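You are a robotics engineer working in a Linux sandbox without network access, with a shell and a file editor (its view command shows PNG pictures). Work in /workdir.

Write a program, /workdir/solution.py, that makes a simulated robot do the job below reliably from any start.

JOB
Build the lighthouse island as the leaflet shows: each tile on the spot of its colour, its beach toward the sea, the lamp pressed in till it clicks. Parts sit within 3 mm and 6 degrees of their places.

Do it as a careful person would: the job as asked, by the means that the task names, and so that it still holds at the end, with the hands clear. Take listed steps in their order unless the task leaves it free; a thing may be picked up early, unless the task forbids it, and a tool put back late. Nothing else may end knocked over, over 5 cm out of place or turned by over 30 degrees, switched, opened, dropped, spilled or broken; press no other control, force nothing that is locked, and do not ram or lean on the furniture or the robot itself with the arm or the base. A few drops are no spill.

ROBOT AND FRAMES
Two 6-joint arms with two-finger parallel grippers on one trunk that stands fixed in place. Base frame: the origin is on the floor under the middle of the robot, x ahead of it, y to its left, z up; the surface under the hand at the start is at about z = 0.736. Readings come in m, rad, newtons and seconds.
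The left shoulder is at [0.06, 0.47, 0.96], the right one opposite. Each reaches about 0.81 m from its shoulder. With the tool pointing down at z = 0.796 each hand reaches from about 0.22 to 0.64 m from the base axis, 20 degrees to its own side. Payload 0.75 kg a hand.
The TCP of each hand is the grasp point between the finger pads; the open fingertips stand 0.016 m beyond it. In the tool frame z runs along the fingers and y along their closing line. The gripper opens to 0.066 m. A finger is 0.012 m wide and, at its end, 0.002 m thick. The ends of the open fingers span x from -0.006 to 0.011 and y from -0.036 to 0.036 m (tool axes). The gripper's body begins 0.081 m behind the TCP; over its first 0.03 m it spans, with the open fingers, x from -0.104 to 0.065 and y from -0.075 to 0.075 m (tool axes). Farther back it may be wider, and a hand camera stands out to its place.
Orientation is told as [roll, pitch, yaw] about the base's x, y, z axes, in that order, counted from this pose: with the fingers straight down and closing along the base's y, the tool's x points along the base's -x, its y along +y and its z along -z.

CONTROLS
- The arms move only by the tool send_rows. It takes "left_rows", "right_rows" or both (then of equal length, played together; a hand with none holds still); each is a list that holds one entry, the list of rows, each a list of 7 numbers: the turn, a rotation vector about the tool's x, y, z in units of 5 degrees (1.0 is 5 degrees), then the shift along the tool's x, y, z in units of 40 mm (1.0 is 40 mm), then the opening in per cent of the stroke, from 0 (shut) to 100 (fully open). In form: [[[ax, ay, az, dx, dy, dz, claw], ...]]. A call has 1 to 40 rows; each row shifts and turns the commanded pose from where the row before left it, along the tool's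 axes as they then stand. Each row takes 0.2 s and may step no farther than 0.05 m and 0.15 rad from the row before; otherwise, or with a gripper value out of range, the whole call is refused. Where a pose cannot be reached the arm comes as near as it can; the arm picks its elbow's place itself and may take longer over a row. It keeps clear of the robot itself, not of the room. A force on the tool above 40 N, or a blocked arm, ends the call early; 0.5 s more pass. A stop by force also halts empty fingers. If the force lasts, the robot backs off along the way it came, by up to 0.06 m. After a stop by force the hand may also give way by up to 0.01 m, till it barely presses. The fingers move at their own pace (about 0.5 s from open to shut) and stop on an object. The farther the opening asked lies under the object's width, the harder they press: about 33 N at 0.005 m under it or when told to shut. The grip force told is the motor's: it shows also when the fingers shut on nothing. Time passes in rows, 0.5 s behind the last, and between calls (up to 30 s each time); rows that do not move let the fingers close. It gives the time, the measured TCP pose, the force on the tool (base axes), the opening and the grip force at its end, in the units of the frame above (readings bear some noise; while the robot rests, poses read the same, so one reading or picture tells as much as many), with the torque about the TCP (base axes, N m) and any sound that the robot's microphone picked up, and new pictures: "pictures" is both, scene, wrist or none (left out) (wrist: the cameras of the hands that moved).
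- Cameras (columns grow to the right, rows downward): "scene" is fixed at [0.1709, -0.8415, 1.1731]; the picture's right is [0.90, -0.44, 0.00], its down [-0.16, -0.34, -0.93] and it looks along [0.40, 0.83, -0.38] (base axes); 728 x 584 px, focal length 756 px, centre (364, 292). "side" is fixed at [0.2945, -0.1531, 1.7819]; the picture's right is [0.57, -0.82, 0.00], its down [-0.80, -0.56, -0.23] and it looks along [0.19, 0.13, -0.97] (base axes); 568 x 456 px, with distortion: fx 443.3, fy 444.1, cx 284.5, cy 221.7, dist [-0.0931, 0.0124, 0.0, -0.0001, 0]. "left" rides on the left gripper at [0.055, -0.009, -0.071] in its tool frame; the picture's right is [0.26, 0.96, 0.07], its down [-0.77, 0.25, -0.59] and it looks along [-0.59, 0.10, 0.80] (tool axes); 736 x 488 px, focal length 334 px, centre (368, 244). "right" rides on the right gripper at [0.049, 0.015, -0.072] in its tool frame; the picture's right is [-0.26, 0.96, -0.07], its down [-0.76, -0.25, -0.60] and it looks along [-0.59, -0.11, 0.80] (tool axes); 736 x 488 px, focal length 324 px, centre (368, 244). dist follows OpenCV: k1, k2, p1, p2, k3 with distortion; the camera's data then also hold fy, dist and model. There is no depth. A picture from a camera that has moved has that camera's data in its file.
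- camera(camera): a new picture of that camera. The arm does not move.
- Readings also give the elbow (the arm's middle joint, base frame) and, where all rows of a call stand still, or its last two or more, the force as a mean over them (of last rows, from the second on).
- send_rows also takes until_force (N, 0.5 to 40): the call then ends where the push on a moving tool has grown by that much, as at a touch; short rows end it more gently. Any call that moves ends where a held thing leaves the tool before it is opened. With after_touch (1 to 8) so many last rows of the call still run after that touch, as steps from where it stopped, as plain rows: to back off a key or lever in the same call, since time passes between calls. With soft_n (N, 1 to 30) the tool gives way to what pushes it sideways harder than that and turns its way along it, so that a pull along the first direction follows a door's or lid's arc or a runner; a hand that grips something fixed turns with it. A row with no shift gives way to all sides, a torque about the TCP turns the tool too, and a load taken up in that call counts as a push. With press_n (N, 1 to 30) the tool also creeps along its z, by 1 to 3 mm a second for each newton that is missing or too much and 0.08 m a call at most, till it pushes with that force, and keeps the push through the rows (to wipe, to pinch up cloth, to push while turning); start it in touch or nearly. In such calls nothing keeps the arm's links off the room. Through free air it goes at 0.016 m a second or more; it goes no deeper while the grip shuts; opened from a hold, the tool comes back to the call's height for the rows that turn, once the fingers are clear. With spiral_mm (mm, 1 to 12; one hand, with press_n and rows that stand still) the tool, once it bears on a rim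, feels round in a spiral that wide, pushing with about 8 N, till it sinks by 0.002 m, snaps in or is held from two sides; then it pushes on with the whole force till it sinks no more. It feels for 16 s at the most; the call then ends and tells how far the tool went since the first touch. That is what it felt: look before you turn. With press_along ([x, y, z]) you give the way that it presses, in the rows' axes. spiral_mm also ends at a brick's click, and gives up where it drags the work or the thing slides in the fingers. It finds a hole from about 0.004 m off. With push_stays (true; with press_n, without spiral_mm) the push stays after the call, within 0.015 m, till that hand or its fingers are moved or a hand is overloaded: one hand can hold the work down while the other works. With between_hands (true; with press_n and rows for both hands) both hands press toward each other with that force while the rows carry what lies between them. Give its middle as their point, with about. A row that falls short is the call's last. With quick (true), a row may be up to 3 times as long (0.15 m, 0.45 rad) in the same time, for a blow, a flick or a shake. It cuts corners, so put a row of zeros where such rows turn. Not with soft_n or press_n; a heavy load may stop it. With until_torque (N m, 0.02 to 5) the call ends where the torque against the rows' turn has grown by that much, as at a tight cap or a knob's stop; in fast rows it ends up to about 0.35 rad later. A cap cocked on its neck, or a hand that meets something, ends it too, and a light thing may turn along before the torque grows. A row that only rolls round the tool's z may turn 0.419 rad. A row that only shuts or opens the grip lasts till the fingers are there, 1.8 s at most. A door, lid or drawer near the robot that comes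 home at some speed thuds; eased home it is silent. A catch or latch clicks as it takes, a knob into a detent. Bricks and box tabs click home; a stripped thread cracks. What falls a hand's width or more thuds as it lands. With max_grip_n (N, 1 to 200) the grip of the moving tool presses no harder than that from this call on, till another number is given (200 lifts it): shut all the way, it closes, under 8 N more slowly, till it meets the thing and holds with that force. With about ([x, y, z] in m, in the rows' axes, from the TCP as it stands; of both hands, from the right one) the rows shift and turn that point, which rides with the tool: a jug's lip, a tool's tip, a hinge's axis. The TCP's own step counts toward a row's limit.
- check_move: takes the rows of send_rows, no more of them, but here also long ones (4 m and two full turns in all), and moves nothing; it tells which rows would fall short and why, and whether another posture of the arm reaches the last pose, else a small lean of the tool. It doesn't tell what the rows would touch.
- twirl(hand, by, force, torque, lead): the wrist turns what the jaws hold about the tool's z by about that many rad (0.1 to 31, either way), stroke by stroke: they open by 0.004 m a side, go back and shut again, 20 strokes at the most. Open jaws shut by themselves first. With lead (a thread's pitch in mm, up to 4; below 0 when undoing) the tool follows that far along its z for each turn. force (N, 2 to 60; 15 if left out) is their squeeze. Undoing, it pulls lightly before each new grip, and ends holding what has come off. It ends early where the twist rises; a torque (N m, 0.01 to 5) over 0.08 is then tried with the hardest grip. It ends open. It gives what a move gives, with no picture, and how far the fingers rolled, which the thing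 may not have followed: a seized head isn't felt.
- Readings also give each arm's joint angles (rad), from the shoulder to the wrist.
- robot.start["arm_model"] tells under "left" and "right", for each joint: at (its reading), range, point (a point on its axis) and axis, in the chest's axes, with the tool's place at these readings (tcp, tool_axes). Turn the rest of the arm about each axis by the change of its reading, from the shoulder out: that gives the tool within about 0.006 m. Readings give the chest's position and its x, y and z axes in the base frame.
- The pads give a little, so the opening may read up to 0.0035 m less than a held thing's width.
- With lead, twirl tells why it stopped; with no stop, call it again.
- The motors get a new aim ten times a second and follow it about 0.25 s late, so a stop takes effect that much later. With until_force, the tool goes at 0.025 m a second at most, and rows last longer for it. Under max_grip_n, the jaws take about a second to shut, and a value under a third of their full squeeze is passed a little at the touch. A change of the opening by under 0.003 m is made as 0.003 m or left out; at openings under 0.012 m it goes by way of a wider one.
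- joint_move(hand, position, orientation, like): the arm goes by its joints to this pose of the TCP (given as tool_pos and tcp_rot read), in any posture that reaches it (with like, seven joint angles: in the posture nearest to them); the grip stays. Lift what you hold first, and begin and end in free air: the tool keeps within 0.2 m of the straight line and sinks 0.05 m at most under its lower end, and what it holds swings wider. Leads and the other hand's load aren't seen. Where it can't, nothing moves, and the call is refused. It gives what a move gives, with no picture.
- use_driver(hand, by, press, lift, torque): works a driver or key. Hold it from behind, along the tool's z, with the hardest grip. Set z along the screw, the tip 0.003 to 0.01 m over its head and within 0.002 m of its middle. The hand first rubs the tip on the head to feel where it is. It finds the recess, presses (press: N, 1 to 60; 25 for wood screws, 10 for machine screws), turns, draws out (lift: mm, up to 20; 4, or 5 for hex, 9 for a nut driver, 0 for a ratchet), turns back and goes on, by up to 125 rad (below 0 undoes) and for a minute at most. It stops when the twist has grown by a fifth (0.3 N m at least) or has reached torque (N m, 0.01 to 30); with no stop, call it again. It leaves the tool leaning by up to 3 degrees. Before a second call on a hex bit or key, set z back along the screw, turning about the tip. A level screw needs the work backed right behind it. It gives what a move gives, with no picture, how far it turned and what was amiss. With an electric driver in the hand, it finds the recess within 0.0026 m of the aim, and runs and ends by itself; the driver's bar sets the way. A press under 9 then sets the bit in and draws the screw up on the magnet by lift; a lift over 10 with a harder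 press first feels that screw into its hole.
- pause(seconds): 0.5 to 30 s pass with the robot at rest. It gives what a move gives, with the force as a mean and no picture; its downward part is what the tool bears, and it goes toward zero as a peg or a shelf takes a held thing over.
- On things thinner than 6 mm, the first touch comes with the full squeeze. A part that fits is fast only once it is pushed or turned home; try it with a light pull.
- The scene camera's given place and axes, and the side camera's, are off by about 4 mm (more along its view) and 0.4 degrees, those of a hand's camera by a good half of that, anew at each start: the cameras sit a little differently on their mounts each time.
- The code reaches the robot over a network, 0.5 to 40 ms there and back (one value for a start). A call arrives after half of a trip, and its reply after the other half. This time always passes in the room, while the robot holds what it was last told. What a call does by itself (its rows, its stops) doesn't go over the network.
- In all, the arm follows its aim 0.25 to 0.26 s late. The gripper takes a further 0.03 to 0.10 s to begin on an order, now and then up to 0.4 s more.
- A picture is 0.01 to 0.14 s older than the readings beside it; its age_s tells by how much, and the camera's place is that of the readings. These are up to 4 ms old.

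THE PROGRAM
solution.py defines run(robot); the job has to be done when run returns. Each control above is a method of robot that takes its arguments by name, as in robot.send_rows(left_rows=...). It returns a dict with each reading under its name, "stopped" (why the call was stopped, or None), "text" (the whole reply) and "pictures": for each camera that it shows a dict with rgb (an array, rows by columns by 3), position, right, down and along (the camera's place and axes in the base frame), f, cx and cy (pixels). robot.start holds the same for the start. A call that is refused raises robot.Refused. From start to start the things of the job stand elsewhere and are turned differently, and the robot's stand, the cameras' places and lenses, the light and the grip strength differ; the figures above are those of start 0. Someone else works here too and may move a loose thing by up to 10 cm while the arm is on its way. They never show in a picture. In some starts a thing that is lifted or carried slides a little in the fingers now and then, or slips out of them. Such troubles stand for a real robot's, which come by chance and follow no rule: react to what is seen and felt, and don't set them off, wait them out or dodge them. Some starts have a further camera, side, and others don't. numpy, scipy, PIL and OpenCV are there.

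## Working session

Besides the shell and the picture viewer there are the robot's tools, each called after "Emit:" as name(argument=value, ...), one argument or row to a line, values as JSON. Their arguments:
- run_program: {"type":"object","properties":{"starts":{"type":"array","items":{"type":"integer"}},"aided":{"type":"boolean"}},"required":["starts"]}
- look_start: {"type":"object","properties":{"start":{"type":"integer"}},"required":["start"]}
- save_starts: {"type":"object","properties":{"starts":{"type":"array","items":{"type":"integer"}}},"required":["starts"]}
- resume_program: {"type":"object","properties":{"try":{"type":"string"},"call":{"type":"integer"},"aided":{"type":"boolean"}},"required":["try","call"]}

Start 0 reads:
time: 0.0
left_tool_pos: [0.2661, 0.1163, 1.0718]
left_tcp_rot: [0.012, 0.005, 0.0]
left_wrist_force: [1.1, -0.2, 0.3]
left_moment: [-0.01, -0.01, -0.01]
left_grip_width: 0.0659
left_grasp_force: 0.1
left_joint angles: [1.044, 0.183, 0.0, 1.295, 0.0, 1.676, 1.044]
left_elbow: [0.1169, 0.3722, 1.244]
right_tool_pos: [0.3365, -0.1104, 1.0347]
right_tcp_rot: [-0.011, 0.007, 0.002]
right_wrist_force: [-0.4, 0.3, -0.2]
right_moment: [-0.01, -0.03, -0.01]
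right_grip_width: 0.0659
right_grasp_force: 0.1
right_joint angles: [0.916, 0.342, 0.0, 1.19, 0.0, 1.623, 0.915]
right_elbow: [0.1551, -0.346, 1.2228]
chest position: [0.0001, -0.0001, 0.96]
chest axes: [[1.0, 0.0001, 0.0], [-0.0001, 1.0, 0.0], [0.0, 0.0, 1.0]]
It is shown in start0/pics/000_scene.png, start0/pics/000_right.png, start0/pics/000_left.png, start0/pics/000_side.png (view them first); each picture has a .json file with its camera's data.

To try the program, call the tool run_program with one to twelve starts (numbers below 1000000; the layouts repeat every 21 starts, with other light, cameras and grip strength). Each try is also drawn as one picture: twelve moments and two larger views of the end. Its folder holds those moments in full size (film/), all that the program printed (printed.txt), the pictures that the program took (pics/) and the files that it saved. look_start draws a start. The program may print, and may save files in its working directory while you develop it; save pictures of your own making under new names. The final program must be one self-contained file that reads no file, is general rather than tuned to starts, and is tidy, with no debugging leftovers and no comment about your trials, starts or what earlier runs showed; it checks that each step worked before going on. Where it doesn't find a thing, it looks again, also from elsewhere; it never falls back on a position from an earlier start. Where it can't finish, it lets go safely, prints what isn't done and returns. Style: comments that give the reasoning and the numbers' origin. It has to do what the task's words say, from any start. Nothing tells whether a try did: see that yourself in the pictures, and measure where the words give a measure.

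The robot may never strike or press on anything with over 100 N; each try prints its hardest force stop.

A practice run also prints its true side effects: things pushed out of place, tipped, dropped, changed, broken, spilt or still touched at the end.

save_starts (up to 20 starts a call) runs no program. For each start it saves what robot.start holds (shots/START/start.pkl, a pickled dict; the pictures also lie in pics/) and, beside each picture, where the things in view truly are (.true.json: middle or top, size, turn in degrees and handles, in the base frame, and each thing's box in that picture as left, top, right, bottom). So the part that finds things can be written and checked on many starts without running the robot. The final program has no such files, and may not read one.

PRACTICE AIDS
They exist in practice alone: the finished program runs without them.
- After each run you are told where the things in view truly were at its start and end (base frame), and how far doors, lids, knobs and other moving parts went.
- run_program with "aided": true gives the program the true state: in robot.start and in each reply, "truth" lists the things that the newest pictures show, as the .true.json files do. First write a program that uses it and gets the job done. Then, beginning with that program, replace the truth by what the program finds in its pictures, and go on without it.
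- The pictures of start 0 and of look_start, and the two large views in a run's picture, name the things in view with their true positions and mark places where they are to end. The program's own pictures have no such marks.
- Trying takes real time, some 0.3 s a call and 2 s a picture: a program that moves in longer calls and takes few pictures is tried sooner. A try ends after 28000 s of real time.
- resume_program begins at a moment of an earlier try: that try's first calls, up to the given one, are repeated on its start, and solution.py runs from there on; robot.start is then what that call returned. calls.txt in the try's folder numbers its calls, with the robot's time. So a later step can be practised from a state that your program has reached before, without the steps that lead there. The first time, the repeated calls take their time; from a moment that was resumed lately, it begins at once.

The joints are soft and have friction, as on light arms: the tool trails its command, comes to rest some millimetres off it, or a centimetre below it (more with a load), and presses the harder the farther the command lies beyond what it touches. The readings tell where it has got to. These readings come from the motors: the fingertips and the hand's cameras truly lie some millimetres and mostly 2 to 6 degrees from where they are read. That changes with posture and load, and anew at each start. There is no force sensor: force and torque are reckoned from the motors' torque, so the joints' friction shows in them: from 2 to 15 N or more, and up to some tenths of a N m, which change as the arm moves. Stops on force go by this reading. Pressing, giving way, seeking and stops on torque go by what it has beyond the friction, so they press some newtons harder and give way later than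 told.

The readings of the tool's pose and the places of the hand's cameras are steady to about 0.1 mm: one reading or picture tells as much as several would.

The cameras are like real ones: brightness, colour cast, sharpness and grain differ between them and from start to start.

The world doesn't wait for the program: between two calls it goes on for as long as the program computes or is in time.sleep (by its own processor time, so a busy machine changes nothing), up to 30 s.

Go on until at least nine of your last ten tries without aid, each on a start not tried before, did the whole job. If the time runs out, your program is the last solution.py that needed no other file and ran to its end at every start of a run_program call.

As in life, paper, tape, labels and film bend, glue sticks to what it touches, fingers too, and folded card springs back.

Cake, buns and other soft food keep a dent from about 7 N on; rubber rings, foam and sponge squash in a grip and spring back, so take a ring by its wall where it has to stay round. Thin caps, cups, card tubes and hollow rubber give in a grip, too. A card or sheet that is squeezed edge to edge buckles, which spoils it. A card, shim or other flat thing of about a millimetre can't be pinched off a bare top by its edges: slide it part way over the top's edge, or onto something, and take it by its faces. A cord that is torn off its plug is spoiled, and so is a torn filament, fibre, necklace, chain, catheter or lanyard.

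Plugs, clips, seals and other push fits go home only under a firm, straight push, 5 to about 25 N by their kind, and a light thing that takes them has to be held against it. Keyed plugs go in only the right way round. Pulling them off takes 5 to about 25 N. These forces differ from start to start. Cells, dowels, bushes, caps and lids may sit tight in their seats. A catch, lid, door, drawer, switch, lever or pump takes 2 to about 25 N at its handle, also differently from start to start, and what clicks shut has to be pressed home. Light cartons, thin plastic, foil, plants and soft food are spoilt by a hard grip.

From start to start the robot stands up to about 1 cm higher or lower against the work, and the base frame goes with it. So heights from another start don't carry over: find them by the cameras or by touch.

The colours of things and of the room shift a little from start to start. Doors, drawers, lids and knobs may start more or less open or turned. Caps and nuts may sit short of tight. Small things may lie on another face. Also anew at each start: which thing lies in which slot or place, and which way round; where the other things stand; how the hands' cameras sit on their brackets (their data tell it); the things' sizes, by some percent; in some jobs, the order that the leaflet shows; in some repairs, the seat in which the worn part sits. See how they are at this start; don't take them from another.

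```bash
cd /workdir && ls -laR . | head -50 && for f in start0/pics/*.json; do echo $f; cat $f; echo; done; nproc; free -g; python3 -c "import cv2, scipy, numpy; print(cv2.__version__, scipy.__version__, numpy.__version__)"
```

```text
.:
total 16
drwxr-xr-x  4 agent agent 4096 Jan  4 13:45 .
drwxr-xr-x 22 root  root  4096 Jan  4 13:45 ..
drwxr-xr-x  2 agent agent 4096 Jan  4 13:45 pics
drwxr-xr-x  3 agent agent 4096 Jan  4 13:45 start0

./pics:
total 8
drwxr-xr-x 2 agent agent 4096 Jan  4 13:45 .
drwxr-xr-x 4 agent agent 4096 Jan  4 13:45 ..

./start0:
total 12
drwxr-xr-x 3 agent agent 4096 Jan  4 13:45 .
drwxr-xr-x 4 agent agent 4096 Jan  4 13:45 ..
drwxr-xr-x 2 agent agent 4096 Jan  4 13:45 pics

./start0/pics:
total 2280
drwxr-xr-x 2 agent agent   4096 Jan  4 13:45 .
drwxr-xr-x 3 agent agent   4096 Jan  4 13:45 ..
-rw-r--r-- 1 agent agent    198 Jan  1  1970 000_left.json
-rw-r--r-- 1 agent agent 580233 Jan  1  1970 000_left.png
-rw-r--r-- 1 agent agent    200 Jan  1  1970 000_right.json
-rw-r--r-- 1 agent agent 591825 Jan  1  1970 000_right.png
-rw-r--r-- 1 agent agent    199 Jan  1  1970 000_scene.json
-rw-r--r-- 1 agent agent 711931 Jan  1  1970 000_scene.png
-rw-r--r-- 1 agent agent    273 Jan  1  1970 000_side.json
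-rw-r--r-- 1 agent agent 418328 Jan  1  1970 000_side.png
start0/pics/000_left.json
{"position": [0.2114, 0.1061, 1.1421], "right": [-0.2593, 0.964, -0.0594], "down": [0.7712, 0.2437, 0.5881], "along": [0.5813, 0.1067, -0.8066], "f": 333.9, "cx": 368.0, "cy": 244.0, "age_s": 0.033}
start0/pics/000_right.json
{"position": [0.2878, -0.0935, 1.1081], "right": [0.2593, 0.9642, 0.0543], "down": [0.7669, -0.2397, 0.5953], "along": [0.5871, -0.1127, -0.8017], "f": 323.8, "cx": 368.0, "cy": 244.0, "age_s": 0.027}
start0/pics/000_scene.json
{"position": [0.1709, -0.8415, 1.1731], "right": [0.9001, -0.4356, 0.0], "down": [-0.1649, -0.3408, -0.9255], "along": [0.4032, 0.8331, -0.3786], "f": 756.2, "cx": 364.0, "cy": 292.0, "age_s": 0.034}
start0/pics/000_side.json
{"position": [0.2945, -0.1531, 1.7819], "right": [0.5738, -0.819, 0.0], "down": [-0.7977, -0.5589, -0.2264], "along": [0.1854, 0.1299, -0.974], "f": 443.3, "cx": 284.5, "cy": 221.7, "fy": 444.1, "dist": [-0.0931, 0.0124, 0.0, -0.0001, 0], "model": "radial", "age_s": 0.028}
2
               total        used        free      shared  buff/cache   available
Mem:               3           0           3           0           0           3
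Swap:              0           0           0
4.12.0 1.16.1 2.3.5
```

View /workdir/start0/pics/000_scene.png

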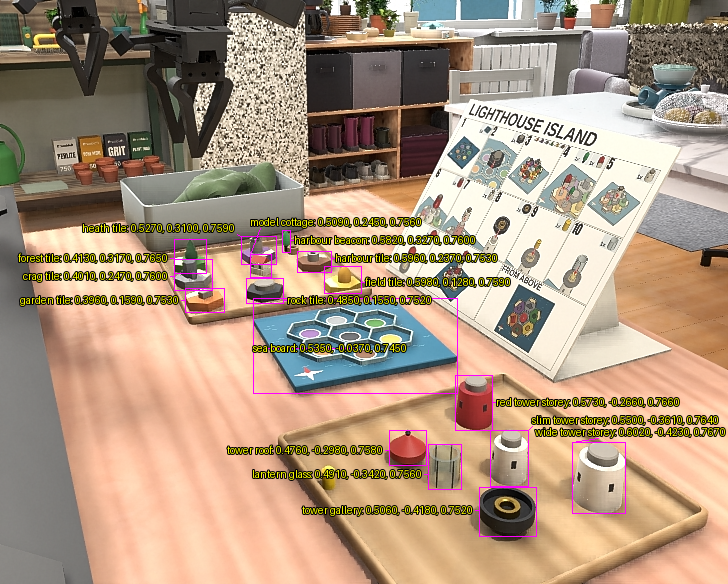

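View /workdir/start0/pics/000_right.png

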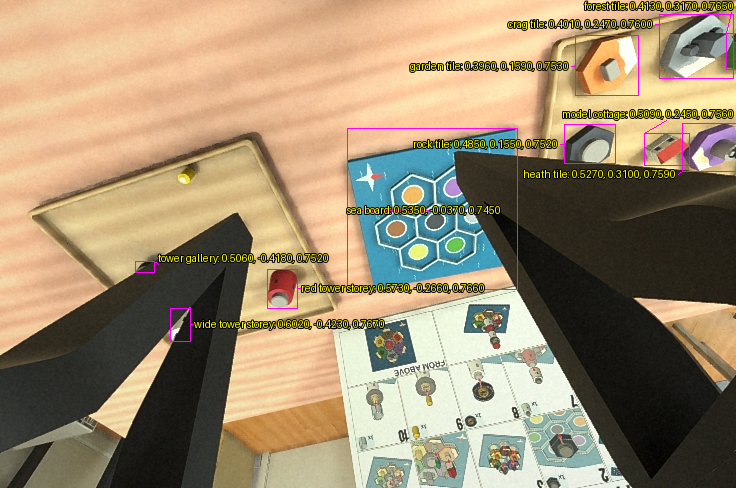

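View /workdir/start0/pics/000_left.png

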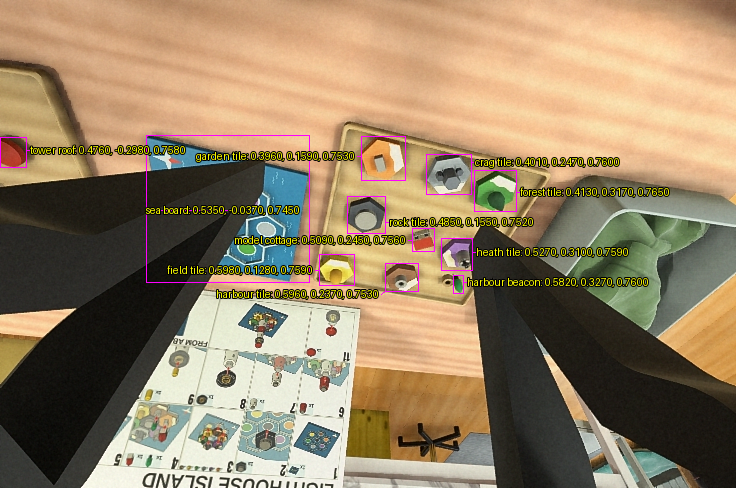

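View /workdir/start0/pics/000_side.png

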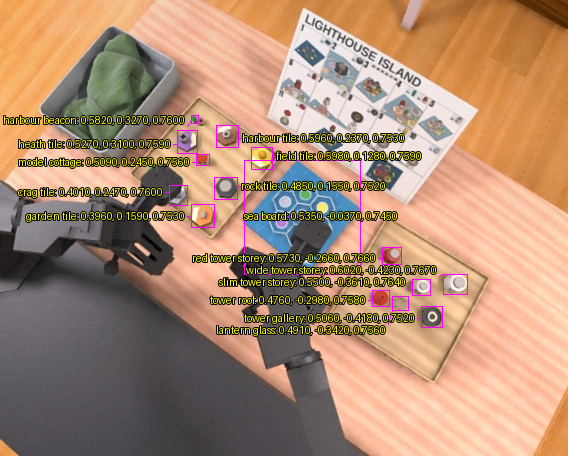

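Emit:
save_starts(
  starts=[0,1,2,3,4,5,6,7,8,9,10,11,12,13,14,15,16,17,18,19],
)

```text
shots/0: start.pkl, pics/000_scene.true.json, pics/000_right.true.json, pics/000_left.true.json, pics/000_side.true.json
shots/1: start.pkl, pics/000_scene.true.json, pics/000_right.true.json, pics/000_left.true.json, pics/000_side.true.json
shots/2: start.pkl, pics/000_scene.true.json, pics/000_right.true.json, pics/000_left.true.json, pics/000_side.true.json
shots/3: start.pkl, pics/000_scene.true.json, pics/000_right.true.json, pics/000_left.true.json, pics/000_side.true.json
shots/4: start.pkl, pics/000_scene.true.json, pics/000_right.true.json, pics/000_left.true.json, pics/000_side.true.json
shots/5: start.pkl, pics/000_scene.true.json, pics/000_right.true.json, pics/000_left.true.json, pics/000_side.true.json
shots/6: start.pkl, pics/000_scene.true.json, pics/000_right.true.json, pics/000_left.true.json, pics/000_side.true.json
shots/7: start.pkl, pics/000_scene.true.json, pics/000_right.true.json, pics/000_left.true.json, pics/000_side.true.json
shots/8: start.pkl, pics/000_scene.true.json, pics/000_right.true.json, pics/000_left.true.json, pics/000_side.true.json
shots/9: start.pkl, pics/000_scene.true.json, pics/000_right.true.json, pics/000_left.true.json, pics/000_side.true.json
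shots/10: start.pkl, pics/000_scene.true.json, pics/000_right.true.json, pics/000_left.true.json, pics/000_side.true.json
shots/11: start.pkl, pics/000_scene.true.json, pics/000_right.true.json, pics/000_left.true.json, pics/000_side.true.json
shots/12: start.pkl, pics/000_scene.true.json, pics/000_right.true.json, pics/000_left.true.json, pics/000_side.true.json
shots/13: start.pkl, pics/000_scene.true.json, pics/000_right.true.json, pics/000_left.true.json, pics/000_side.true.json
shots/14: start.pkl, pics/000_scene.true.json, pics/000_right.true.json, pics/000_left.true.json, pics/000_side.true.json
shots/15: start.pkl, pics/000_scene.true.json, pics/000_right.true.json, pics/000_left.true.json, pics/000_side.true.json
shots/16: start.pkl, pics/000_scene.true.json, pics/000_right.true.json, pics/000_left.true.json, pics/000_side.true.json
shots/17: start.pkl, pics/000_scene.true.json, pics/000_right.true.json, pics/000_left.true.json, pics/000_side.true.json
shots/18: start.pkl, pics/000_scene.true.json, pics/000_right.true.json, pics/000_left.true.json, pics/000_side.true.json
shots/19: start.pkl, pics/000_scene.true.json, pics/000_right.true.json, pics/000_left.true.json, pics/000_side.true.json
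```

```bash
cd /workdir && ls -R shots/0 && cat shots/0/pics/000_scene.true.json && python3 -c "
import pickle
s=pickle.load(open('shots/0/start.pkl','rb'))
for k,v in s.items():
    if k=='pictures':
        for c,p in v.items(): print(c,{a:(b if a!='rgb' else b.shape) for a,b in p.items()})
    else: print(k,repr(v))
"
```

```text
shots/0:
pics
start.pkl

shots/0/pics:
000_left.json
000_left.png
000_left.true.json
000_right.json
000_right.png
000_right.true.json
000_scene.json
000_scene.png
000_scene.true.json
000_side.json
000_side.png
000_side.true.json
{"time_s": 0.0, "things": [{"name": "sea board", "centre": [0.535, -0.037, 0.745], "size": [0.207, 0.197, 0.018], "yaw": -4.0, "tilt": 0, "foot_top_z": [0.736, 0.754], "box": [253, 298, 457, 393]}, {"name": "rock tile", "centre": [0.485, 0.155, 0.752], "size": [0.056, 0.049, 0.022], "yaw": 120.0, "tilt": 0, "foot_top_z": [0.741, 0.763], "box": [246, 278, 283, 303]}, {"name": "harbour tile", "centre": [0.596, 0.237, 0.753], "size": [0.056, 0.049, 0.025], "yaw": 148.0, "tilt": 0, "foot_top_z": [0.741, 0.766], "box": [297, 251, 331, 272]}, {"name": "field tile", "centre": [0.598, 0.128, 0.759], "size": [0.056, 0.049, 0.037], "yaw": -92.0, "tilt": 0, "foot_top_z": [0.741, 0.777], "box": [324, 266, 361, 293]}, {"name": "forest tile", "centre": [0.413, 0.317, 0.765], "size": [0.056, 0.049, 0.049], "yaw": -103.0, "tilt": 0, "foot_top_z": [0.741, 0.79], "box": [174, 239, 206, 273]}, {"name": "crag tile", "centre": [0.401, 0.247, 0.76], "size": [0.056, 0.049, 0.038], "yaw": 112.0, "tilt": 0, "foot_top_z": [0.741, 0.778], "box": [174, 259, 212, 290]}, {"name": "heath tile", "centre": [0.527, 0.31, 0.759], "size": [0.056, 0.049, 0.037], "yaw": 37.0, "tilt": 0, "foot_top_z": [0.741, 0.777], "box": [241, 236, 276, 264]}, {"name":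 "garden tile", "centre": [0.396, 0.159, 0.753], "size": [0.056, 0.049, 0.024], "yaw": -153.0, "tilt": 0, "foot_top_z": [0.741, 0.764], "box": [185, 288, 224, 312]}, {"name": "model cottage", "centre": [0.509, 0.245, 0.756], "size": [0.027, 0.02, 0.03], "yaw": -59.0, "tilt": 0, "foot_top_z": [0.741, 0.771], "box": [250, 254, 271, 277]}, {"name": "harbour beacon", "centre": [0.582, 0.327, 0.76], "size": [0.013, 0.013, 0.038], "yaw": 15.0, "tilt": 0, "foot_top_z": [0.741, 0.778], "box": [282, 230, 290, 252]}, {"name": "wide tower storey", "centre": [0.602, -0.423, 0.767], "size": [0.043, 0.043, 0.051], "yaw": -14.0, "tilt": 0, "foot_top_z": [0.741, 0.793], "box": [572, 442, 625, 513]}, {"name": "red tower storey", "centre": [0.573, -0.266, 0.766], "size": [0.039, 0.039, 0.048], "yaw": -87.0, "tilt": 0, "foot_top_z": [0.741, 0.79], "box": [455, 375, 492, 430]}, {"name": "slim tower storey", "centre": [0.55, -0.361, 0.764], "size": [0.034, 0.034, 0.045], "yaw": 68.0, "tilt": 0, "foot_top_z": [0.741, 0.786], "box": [490, 430, 528, 486]}, {"name": "tower gallery", "centre": [0.506, -0.418, 0.752], "size": [0.047, 0.047, 0.022], "yaw": -99.0, "tilt": 0, "foot_top_z": [0.741, 0.763], "box": [479, 487, 536, 536]}, {"name": "lantern glass", "centre": [0.491, -0.342, 0.756], "size": [0.029, 0.029, 0.03], "yaw": 32.0, "tilt": 0, "foot_top_z": [0.741, 0.771], "box": [428, 444, 461, 489]}, {"name": "tower roof", "centre": [0.476, -0.298, 0.758], "size": [0.036, 0.036, 0.033], "yaw": -43.0, "tilt": 0, "foot_top_z": [0.741, 0.774], "box": [389, 430, 426, 465]}]}stopped None
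text 'time: 0.0\nleft_tool_pos: [0.2661, 0.1163, 1.0718]\nleft_tcp_rot: [0.012, 0.005, 0.0]\nleft_wrist_force: [1.1, -0.2, 0.3]\nleft_moment: [-0.01, -0.01, -0.01]\nleft_grip_width: 0.0659\nleft_grasp_force: 0.1\nleft_joint angles: [1.044, 0.183, 0.0, 1.295, 0.0, 1.676, 1.044]\nleft_elbow: [0.1169, 0.3722, 1.244]\nright_tool_pos: [0.3365, -0.1104, 1.0347]\nright_tcp_rot: [-0.011, 0.007, 0.002]\nright_wrist_force: [-0.4, 0.3, -0.2]\nright_moment: [-0.01, -0.03, -0.01]\nright_grip_width: 0.0659\nright_grasp_force: 0.1\nright_joint angles: [0.916, 0.342, 0.0, 1.19, 0.0, 1.623, 0.915]\nright_elbow: [0.1551, -0.346, 1.2228]\nchest position: [0.0001, -0.0001, 0.96]\nchest axes: [[1.0, 0.0001, 0.0], [-0.0001, 1.0, 0.0], [0.0, 0.0, 1.0]]'
time 0.0
left_tool_pos [0.2661, 0.1163, 1.0718]
left_tcp_rot [0.012, 0.005, 0.0]
left_wrist_force [1.1, -0.2, 0.3]
left_moment [-0.01, -0.01, -0.01]
left_grip_width 0.0659
left_grasp_force 0.1
left_joint angles [1.044, 0.183, 0.0, 1.295, 0.0, 1.676, 1.044]
left_elbow [0.1169, 0.3722, 1.244]
right_tool_pos [0.3365, -0.1104, 1.0347]
right_tcp_rot [-0.011, 0.007, 0.002]
right_wrist_force [-0.4, 0.3, -0.2]
right_moment [-0.01, -0.03, -0.01]
right_grip_width 0.0659
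right_grasp_force 0.1
right_joint angles [0.916, 0.342, 0.0, 1.19, 0.0, 1.623, 0.915]
right_elbow [0.1551, -0.346, 1.2228]
chest position [0.0001, -0.0001, 0.96]
chest axes [[1.0, 0.0001, 0.0], [-0.0001, 1.0, 0.0], [0.0, 0.0, 1.0]]
scene {'position': array([ 0.1709, -0.8415,  1.1731]), 'right': array([ 0.9001, -0.4356,  0.    ]), 'down': array([-0.1649, -0.3408, -0.9255]), 'along': array([ 0.4032,  0.8331, -0.3786]), 'f': 756.2, 'cx': 364.0, 'cy': 292.0, 'age_s': 0.034, 'rgb': (584, 728, 3)}
right {'position': array([ 0.2878, -0.0935,  1.1081]), 'right': array([0.2593, 0.9642, 0.0543]), 'down': array([ 0.7669, -0.2397,  0.5953]), 'along': array([ 0.5871, -0.1127, -0.8017]), 'f': 323.8, 'cx': 368.0, 'cy': 244.0, 'age_s': 0.027, 'rgb': (488, 736, 3)}
left {'position': array([0.2114, 0.1061, 1.1421]), 'right': array([-0.2593,  0.964 , -0.0594]), 'down': array([0.7712, 0.2437, 0.5881]), 'along': array([ 0.5813,  0.1067, -0.8066]), 'f': 333.9, 'cx': 368.0, 'cy': 244.0, 'age_s': 0.033, 'rgb': (488, 736, 3)}
side {'position': array([ 0.2945, -0.1531,  1.7819]), 'right': array([ 0.5738, -0.819 ,  0.    ]), 'down': array([-0.7977, -0.5589, -0.2264]), 'along': array([ 0.1854,  0.1299, -0.974 ]), 'f': 443.3, 'cx': 284.5, 'cy': 221.7, 'fy': 444.1, 'dist': array([-0.0931,  0.0124,  0.    , -0.0001,  0.    ]), 'model': 'radial', 'age_s': 0.028, 'rgb': (456, 568, 3)}
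arm_model {'left': {'at': [1.04353, 0.18378, 0.0, 1.29538, -0.00035, 1.67587, 1.04301], 'range': [[-3.05433, 3.05433], [-1.81514, 1.22173], [0.0, 0.0], [0.03491, 3.10669], [-3.05433, 3.05433], [-1.8326, 2.19911], [-3.05433, 3.05433]], 'point': [[0.06, 0.47, -0.048], [0.06, 0.47, 0.0], [0.06, 0.47, 0.0], [0.117, 0.372, 0.2841], [0.2173, 0.1999, 0.3024], [0.2674, 0.1139, 0.3115], [0.2667, 0.1151, 0.2068]], 'axis': [[0.0, 0.0, -1.0], [0.8641, 0.5032, 0.0], [0.0, 0.0, 0.0], [0.8641, 0.5032, 0.0], [-0.5011, 0.8605, -0.0916], [0.8641, 0.5033, 0.0004], [0.0064, -0.0118, 0.9999]], 'slides': [False, False, False, False, False, False, False], 'tcp': [0.2662, 0.1162, 0.1118], 'tool_axes': [[-1.0, -0.0005, 0.0056], [-0.0004, 0.9999, 0.0118], [-0.0056, 0.0118, -0.9999]]}, 'right': {'at': [0.91543, 0.34139, 0.0, 1.19014, -0.00017, 1.62368, 0.91385], 'range': [[-3.05433, 3.05433], [-1.81514, 1.22173], [0.0, 0.0], [0.03491, 3.10669], [-3.05433, 3.05433], [-1.8326, 2.19911], [-3.05433, 3.05433]], 'point': [[0.06, -0.47, -0.0481], [0.06, -0.47, 0.0], [0.06, -0.47, 0.0], [0.1554, -0.3459, 0.2627], [0.2772, -0.1874, 0.2706], [0.3381, -0.1082, 0.2745], [0.3372, -0.1093, 0.1698]], 'axis': [[0.0, 0.0, 1.0], [-0.7929, 0.6094, 0.0], [0.0, 0.0, 0.0], [-0.7929, 0.6094, 0.0], [0.6089, 0.7923, 0.0393], [-0.7929, 0.6094, -0.0002], [-0.0081, -0.0109, -0.9999]], 'slides': [False, False, False, False, False, False, False], 'tcp': [0.3365, -0.1104, 0.0748], 'tool_axes': [[-1.0, -0.0008, 0.0074], [-0.0009, 0.9999, -0.0109], [-0.0073, -0.0109, -0.9999]]}}
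```

```bash
cd /workdir && mkdir -p tmp && cat > tools.py <<'EOF'
import pickle, json, glob, numpy as np, cv2
from PIL import Image
def load(s): return pickle.load(open(f'/workdir/shots/{s}/start.pkl','rb'))
def truth(s):
    d={}
    for f in glob.glob(f'/workdir/shots/{s}/pics/*.true.json'):
        for t in json.load(open(f))['things']: d[t['name']]=t
    return d
def save(a,name,scale=1,interp=cv2.INTER_CUBIC):
    a=np.ascontiguousarray(a)
    if scale!=1: a=cv2.resize(a,None,fx=scale,fy=scale,interpolation=interp if scale>1 else cv2.INTER_AREA)
    Image.fromarray(np.clip(a,0,255).astype(np.uint8)).save('/workdir/tmp/'+name+'.png')
def grid(ims,cols):
    h=max(i.shape[0] for i in ims); w=max(i.shape[1] for i in ims)
    rows=(len(ims)+cols-1)//cols
    o=np.zeros((rows*h,cols*w,3),np.uint8)
    for k,i in enumerate(ims):
        if i.ndim==2: i=np.dstack([i]*3)
        o[k//cols*h:k//cols*h+i.shape[0],k%cols*w:k%cols*w+i.shape[1]]=i[...,:3]
    return o
EOF
python3 -c "
from tools import *
s=load(0)
a=s['pictures']['scene']['rgb']
save(a[90:390,380:690],'a',4)
save(grid([load(i)['pictures']['scene']['rgb'] for i in range(1,7)],3),'b',0.8)
for i in range(20):
    t=truth(i); s=load(i)
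    print(i,list(s['pictures']),s['pictures']['scene']['position'],s['pictures']['scene']['rgb'].shape,s['pictures']['scene']['f'],s['pictures'].get('side',{}).get('position'),len(t), t['sea board']['centre'],t['sea board']['size'],t['sea board']['yaw'])
"
```

```text
0 ['scene', 'right', 'left', 'side'] [ 0.1709 -0.8415  1.1731] (584, 728, 3) 756.2 [ 0.2945 -0.1531  1.7819] 16 [0.535, -0.037, 0.745] [0.207, 0.197, 0.018] -4.0
1 ['scene', 'right', 'left', 'side'] [0.1782 0.85   1.1005] (584, 728, 3) 777.2 [ 0.0748 -0.1668  2.1391] 16 [0.586, -0.032, 0.748] [0.221, 0.211, 0.019] 83.0
2 ['scene', 'right', 'left', 'side'] [ 0.1128 -0.8925  1.0921] (584, 728, 3) 802.3 [0.643  0.2707 2.0069] 16 [0.538, -0.034, 0.753] [0.238, 0.227, 0.021] -107.0
3 ['scene', 'right', 'left', 'side'] [ 0.1634 -0.8353  1.0468] (584, 728, 3) 712.2 [0.5168 0.1275 1.8282] 16 [0.55, -0.002, 0.74] [0.216, 0.206, 0.019] -173.0
4 ['scene', 'right', 'left', 'side'] [ 0.2825 -0.8307  1.1482] (584, 728, 3) 778.0 [0.6125 0.0062 1.8232] 16 [0.47, 0.045, 0.743] [0.227, 0.217, 0.02] -174.0
5 ['scene', 'right', 'left', 'side'] [ 0.2667 -0.8953  1.1732] (584, 728, 3) 712.4 [ 0.2876 -0.1834  1.815 ] 16 [0.557, -0.021, 0.743] [0.22, 0.21, 0.019] -86.0
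6 ['scene', 'right', 'left', 'side'] [ 0.1535 -0.8468  1.1307] (584, 728, 3) 762.1 [0.1258 0.0603 2.1269] 16 [0.554, 0.004, 0.751] [0.216, 0.206, 0.019] -3.0
7 ['scene', 'right', 'left', 'side'] [0.0405 0.6542 1.2807] (584, 728, 3) 685.9 [ 0.2137 -0.0408  1.7936] 16 [0.505, -0.048, 0.749] [0.231, 0.22, 0.02] -91.0
8 ['scene', 'right', 'left', 'side'] [0.1998 0.8488 1.0605] (584, 728, 3) 739.4 [0.4688 0.1687 2.1703] 16 [0.519, -0.036, 0.742] [0.213, 0.203, 0.018] -121.0
9 ['scene', 'right', 'left', 'side'] [0.2004 0.8571 1.127 ] (584, 728, 3) 746.5 [ 0.1449 -0.2082  1.7716] 16 [0.506, 0.01, 0.74] [0.204, 0.194, 0.018] 152.0
10 ['scene', 'right', 'left', 'side'] [ 0.1243 -0.7417  1.2933] (584, 728, 3) 671.5 [0.0943 0.2017 2.1268] 16 [0.549, 0.015, 0.748] [0.219, 0.209, 0.019] -91.0
11 ['scene', 'right', 'left', 'side'] [0.0634 0.693  1.1028] (584, 728, 3) 733.4 [ 0.6062 -0.1446  1.7972] 16 [0.523, -0.05, 0.753] [0.213, 0.203, 0.018] -75.0
12 ['scene', 'right', 'left', 'side'] [ 0.0135 -1.224   1.1641] (584, 728, 3) 802.3 [0.2348 0.1345 1.8048] 16 [0.552, -0.056, 0.76] [0.229, 0.219, 0.02] -103.0
13 ['scene', 'right', 'left', 'side'] [0.0219 0.7618 1.0836] (584, 728, 3) 761.0 [ 0.1907 -0.2795  2.1052] 16 [0.547, -0.016, 0.747] [0.231, 0.22, 0.02] -84.0
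14 ['scene', 'right', 'left', 'side'] [0.3234 0.7621 1.2641] (584, 728, 3) 692.1 [ 0.2767 -0.1129  1.8397] 16 [0.47, -0.122, 0.752] [0.224, 0.214, 0.019] -86.0
15 ['scene', 'right', 'left', 'side'] [0.1611 0.813  1.1626] (584, 728, 3) 708.6 [ 0.7383 -0.1205  1.7944] 16 [0.485, -0.024, 0.742] [0.229, 0.218, 0.02] -7.0
16 ['scene', 'right', 'left', 'side'] [0.1207 0.7272 1.2116] (584, 728, 3) 685.0 [0.7238 0.1093 1.8255] 16 [0.557, -0.089, 0.757] [0.217, 0.207, 0.019] -82.0
17 ['scene', 'right', 'left', 'side'] [0.0547 0.7327 1.1811] (584, 728, 3) 714.8 [ 0.5956 -0.1791  1.8061] 16 [0.506, -0.024, 0.757] [0.218, 0.208, 0.019] -92.0
18 ['scene', 'right', 'left', 'side'] [0.0675 0.7291 1.1961] (584, 728, 3) 720.5 [0.2535 0.033  1.8232] 16 [0.5, -0.04, 0.751] [0.225, 0.215, 0.019] -95.0
19 ['scene', 'right', 'left', 'side'] [0.3248 0.8881 1.1326] (584, 728, 3) 754.3 [ 0.4783 -0.2204  1.834 ] 16 [0.497, -0.001, 0.757] [0.231, 0.221, 0.02] -96.0
```

View /workdir/tmp/a.png

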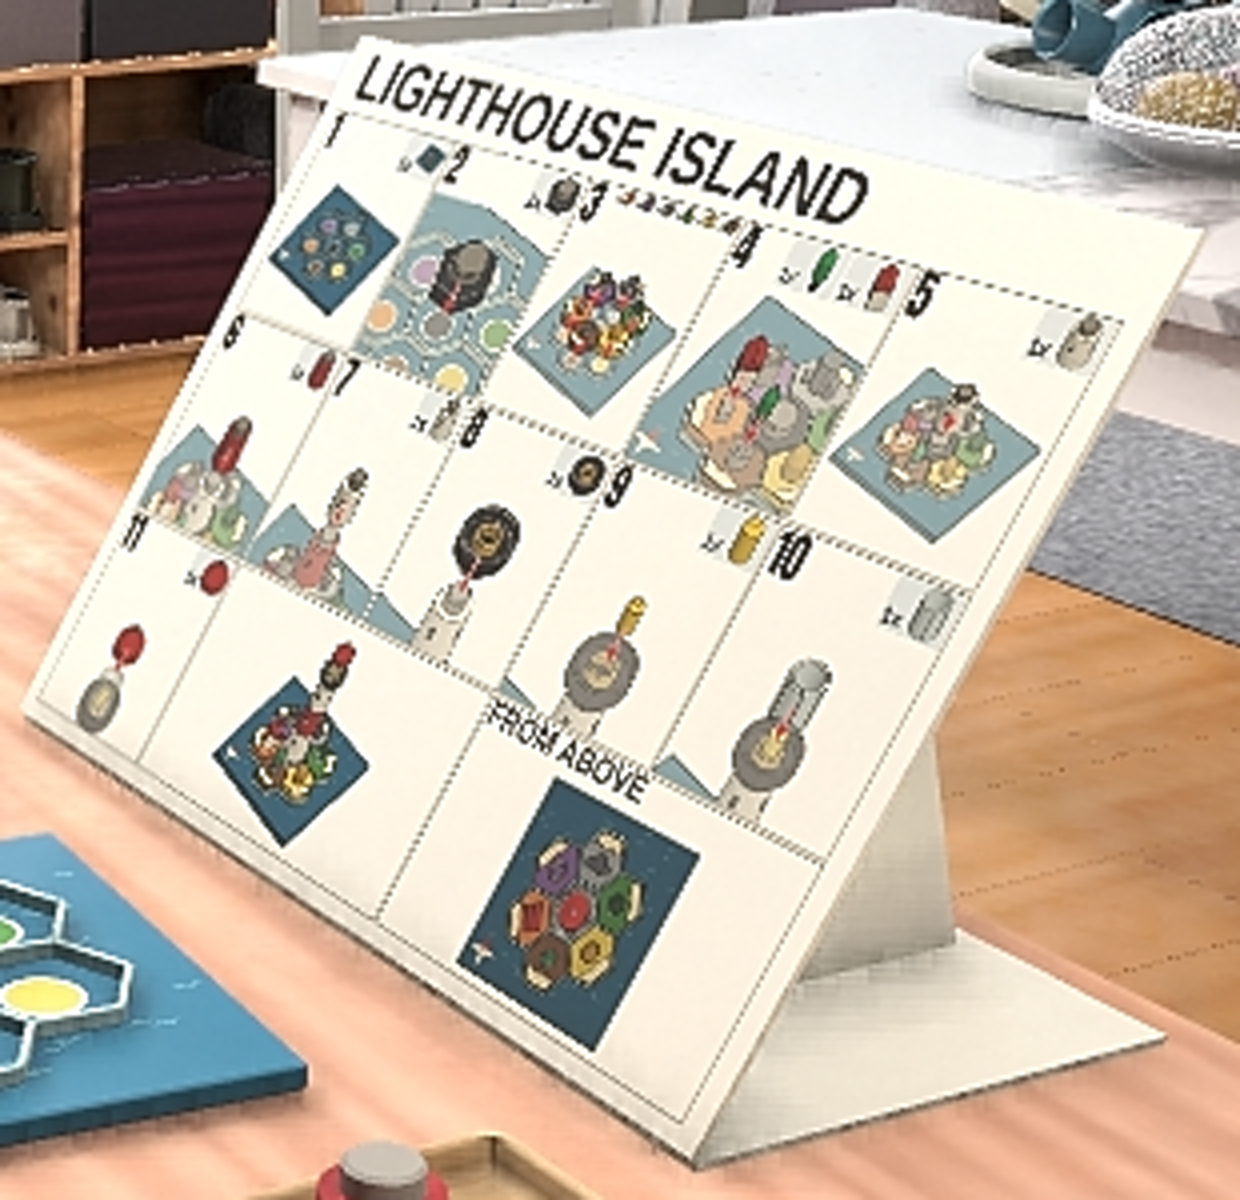

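View /workdir/tmp/b.png

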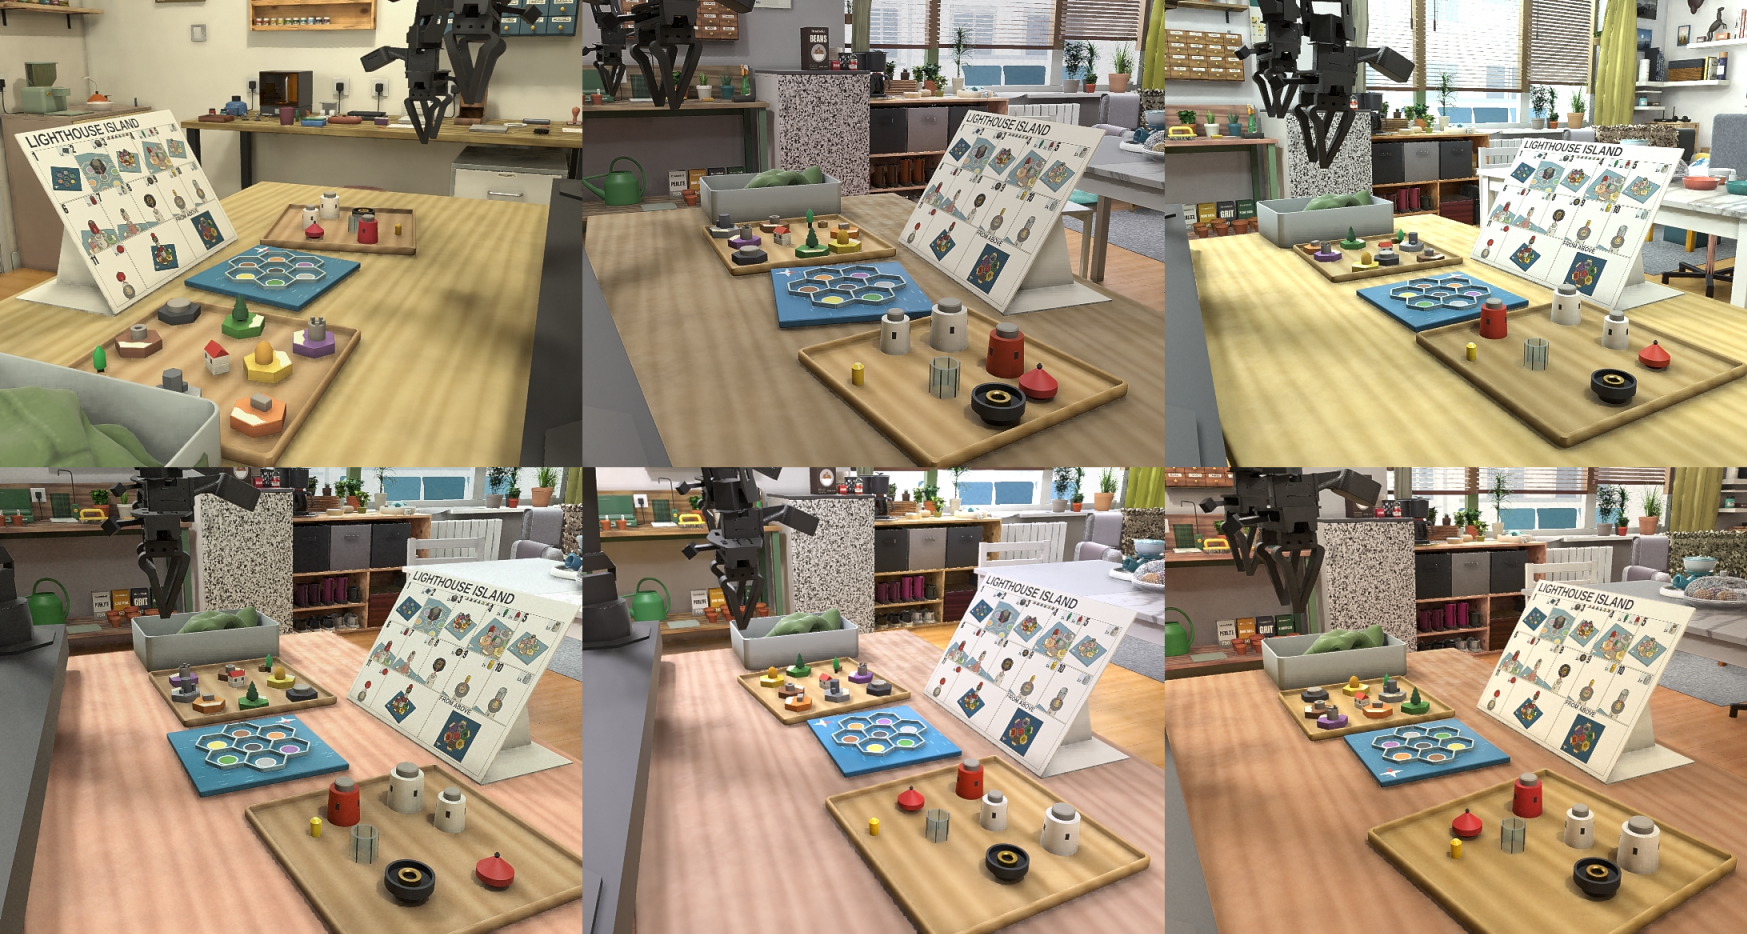

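```bash
cd /workdir && python3 -c "
from tools import *
save(grid([load(i)['pictures']['side']['rgb'] for i in range(0,12)],4),'a',0.85)
save(grid([load(i)['pictures']['side']['rgb'] for i in range(12,20)],4),'b',0.85)
import collections
D=collections.defaultdict(list)
for i in range(20):
    t=truth(i); sc=t['sea board']['size'][0]/0.22
    for n,v in t.items(): D[n].append(list(np.array(v['size'])/sc)+v['centre'][:2]+[v['foot_top_z'][0]-t['sea board']['foot_top_z'][0],v['tilt']])
np.set_printoptions(precision=4,suppress=True,linewidth=200)
for n,v in D.items():
    v=np.array(v); print(n,len(v),v[:,:3].mean(0),v[:,:3].std(0),v[:,3:].min(0),v[:,3:].max(0))
"
```

```text
sea board 20 [0.22   0.2099 0.0191] [0.     0.0003 0.0003] [ 0.47  -0.122  0.     0.   ] [0.586 0.045 0.    0.   ]
rock tile 20 [0.06   0.052  0.0234] [0.0003 0.0003 0.0003] [0.387 0.142 0.005 0.   ] [0.666 0.363 0.006 0.   ]
harbour tile 20 [0.06  0.052 0.027] [0.0003 0.0003 0.0003] [0.41  0.107 0.005 0.   ] [0.633 0.417 0.006 0.   ]
field tile 20 [0.06  0.052 0.039] [0.0003 0.0003 0.0003] [0.399 0.116 0.005 0.   ] [0.638 0.363 0.006 0.   ]
forest tile 20 [0.06  0.052 0.052] [0.0003 0.0003 0.0003] [0.413 0.102 0.005 0.   ] [0.629 0.416 0.006 0.   ]
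crag tile 20 [0.06  0.052 0.04 ] [0.0003 0.0003 0.0003] [0.391 0.105 0.005 0.   ] [0.635 0.399 0.006 0.   ]
heath tile 20 [0.06  0.052 0.039] [0.0003 0.0003 0.0003] [0.367 0.123 0.005 0.   ] [0.678 0.409 0.006 0.   ]
garden tile 20 [0.06  0.052 0.025] [0.0003 0.0003 0.0003] [0.367 0.15  0.005 0.   ] [0.682 0.408 0.006 0.   ]
model cottage 20 [0.029  0.021  0.0321] [0.0003 0.0003 0.0003] [0.49  0.2   0.005 0.   ] [0.573 0.363 0.006 0.   ]
harbour beacon 20 [0.0141 0.0141 0.04  ] [0.0003 0.0003 0.0003] [0.548 0.273 0.005 0.   ] [0.698 0.433 0.006 0.   ]
wide tower storey 20 [0.046  0.046  0.0545] [0.0003 0.0003 0.0003] [ 0.501 -0.491  0.004  0.   ] [ 0.696 -0.171  0.006  0.   ]
red tower storey 20 [0.041  0.041  0.0516] [0.0003 0.0003 0.0003] [ 0.447 -0.436  0.004  0.   ] [ 0.655 -0.175  0.006  0.   ]
slim tower storey 20 [0.036  0.036  0.0475] [0.0003 0.0003 0.0003] [ 0.438 -0.393  0.004  0.   ] [ 0.683 -0.2    0.006  0.   ]
tower gallery 20 [0.0499 0.0499 0.023 ] [0.0003 0.0003 0.0003] [ 0.426 -0.502  0.004  0.   ] [ 0.604 -0.339  0.006  0.   ]
lantern glass 20 [0.0309 0.0309 0.0321] [0.0003 0.0003 0.0003] [ 0.435 -0.436  0.004  0.   ] [ 0.592 -0.265  0.006  0.   ]
tower roof 20 [0.038 0.038 0.035] [0.0003 0.0003 0.0003] [ 0.467 -0.444  0.004  0.   ] [ 0.682 -0.22   0.006  0.   ]
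```

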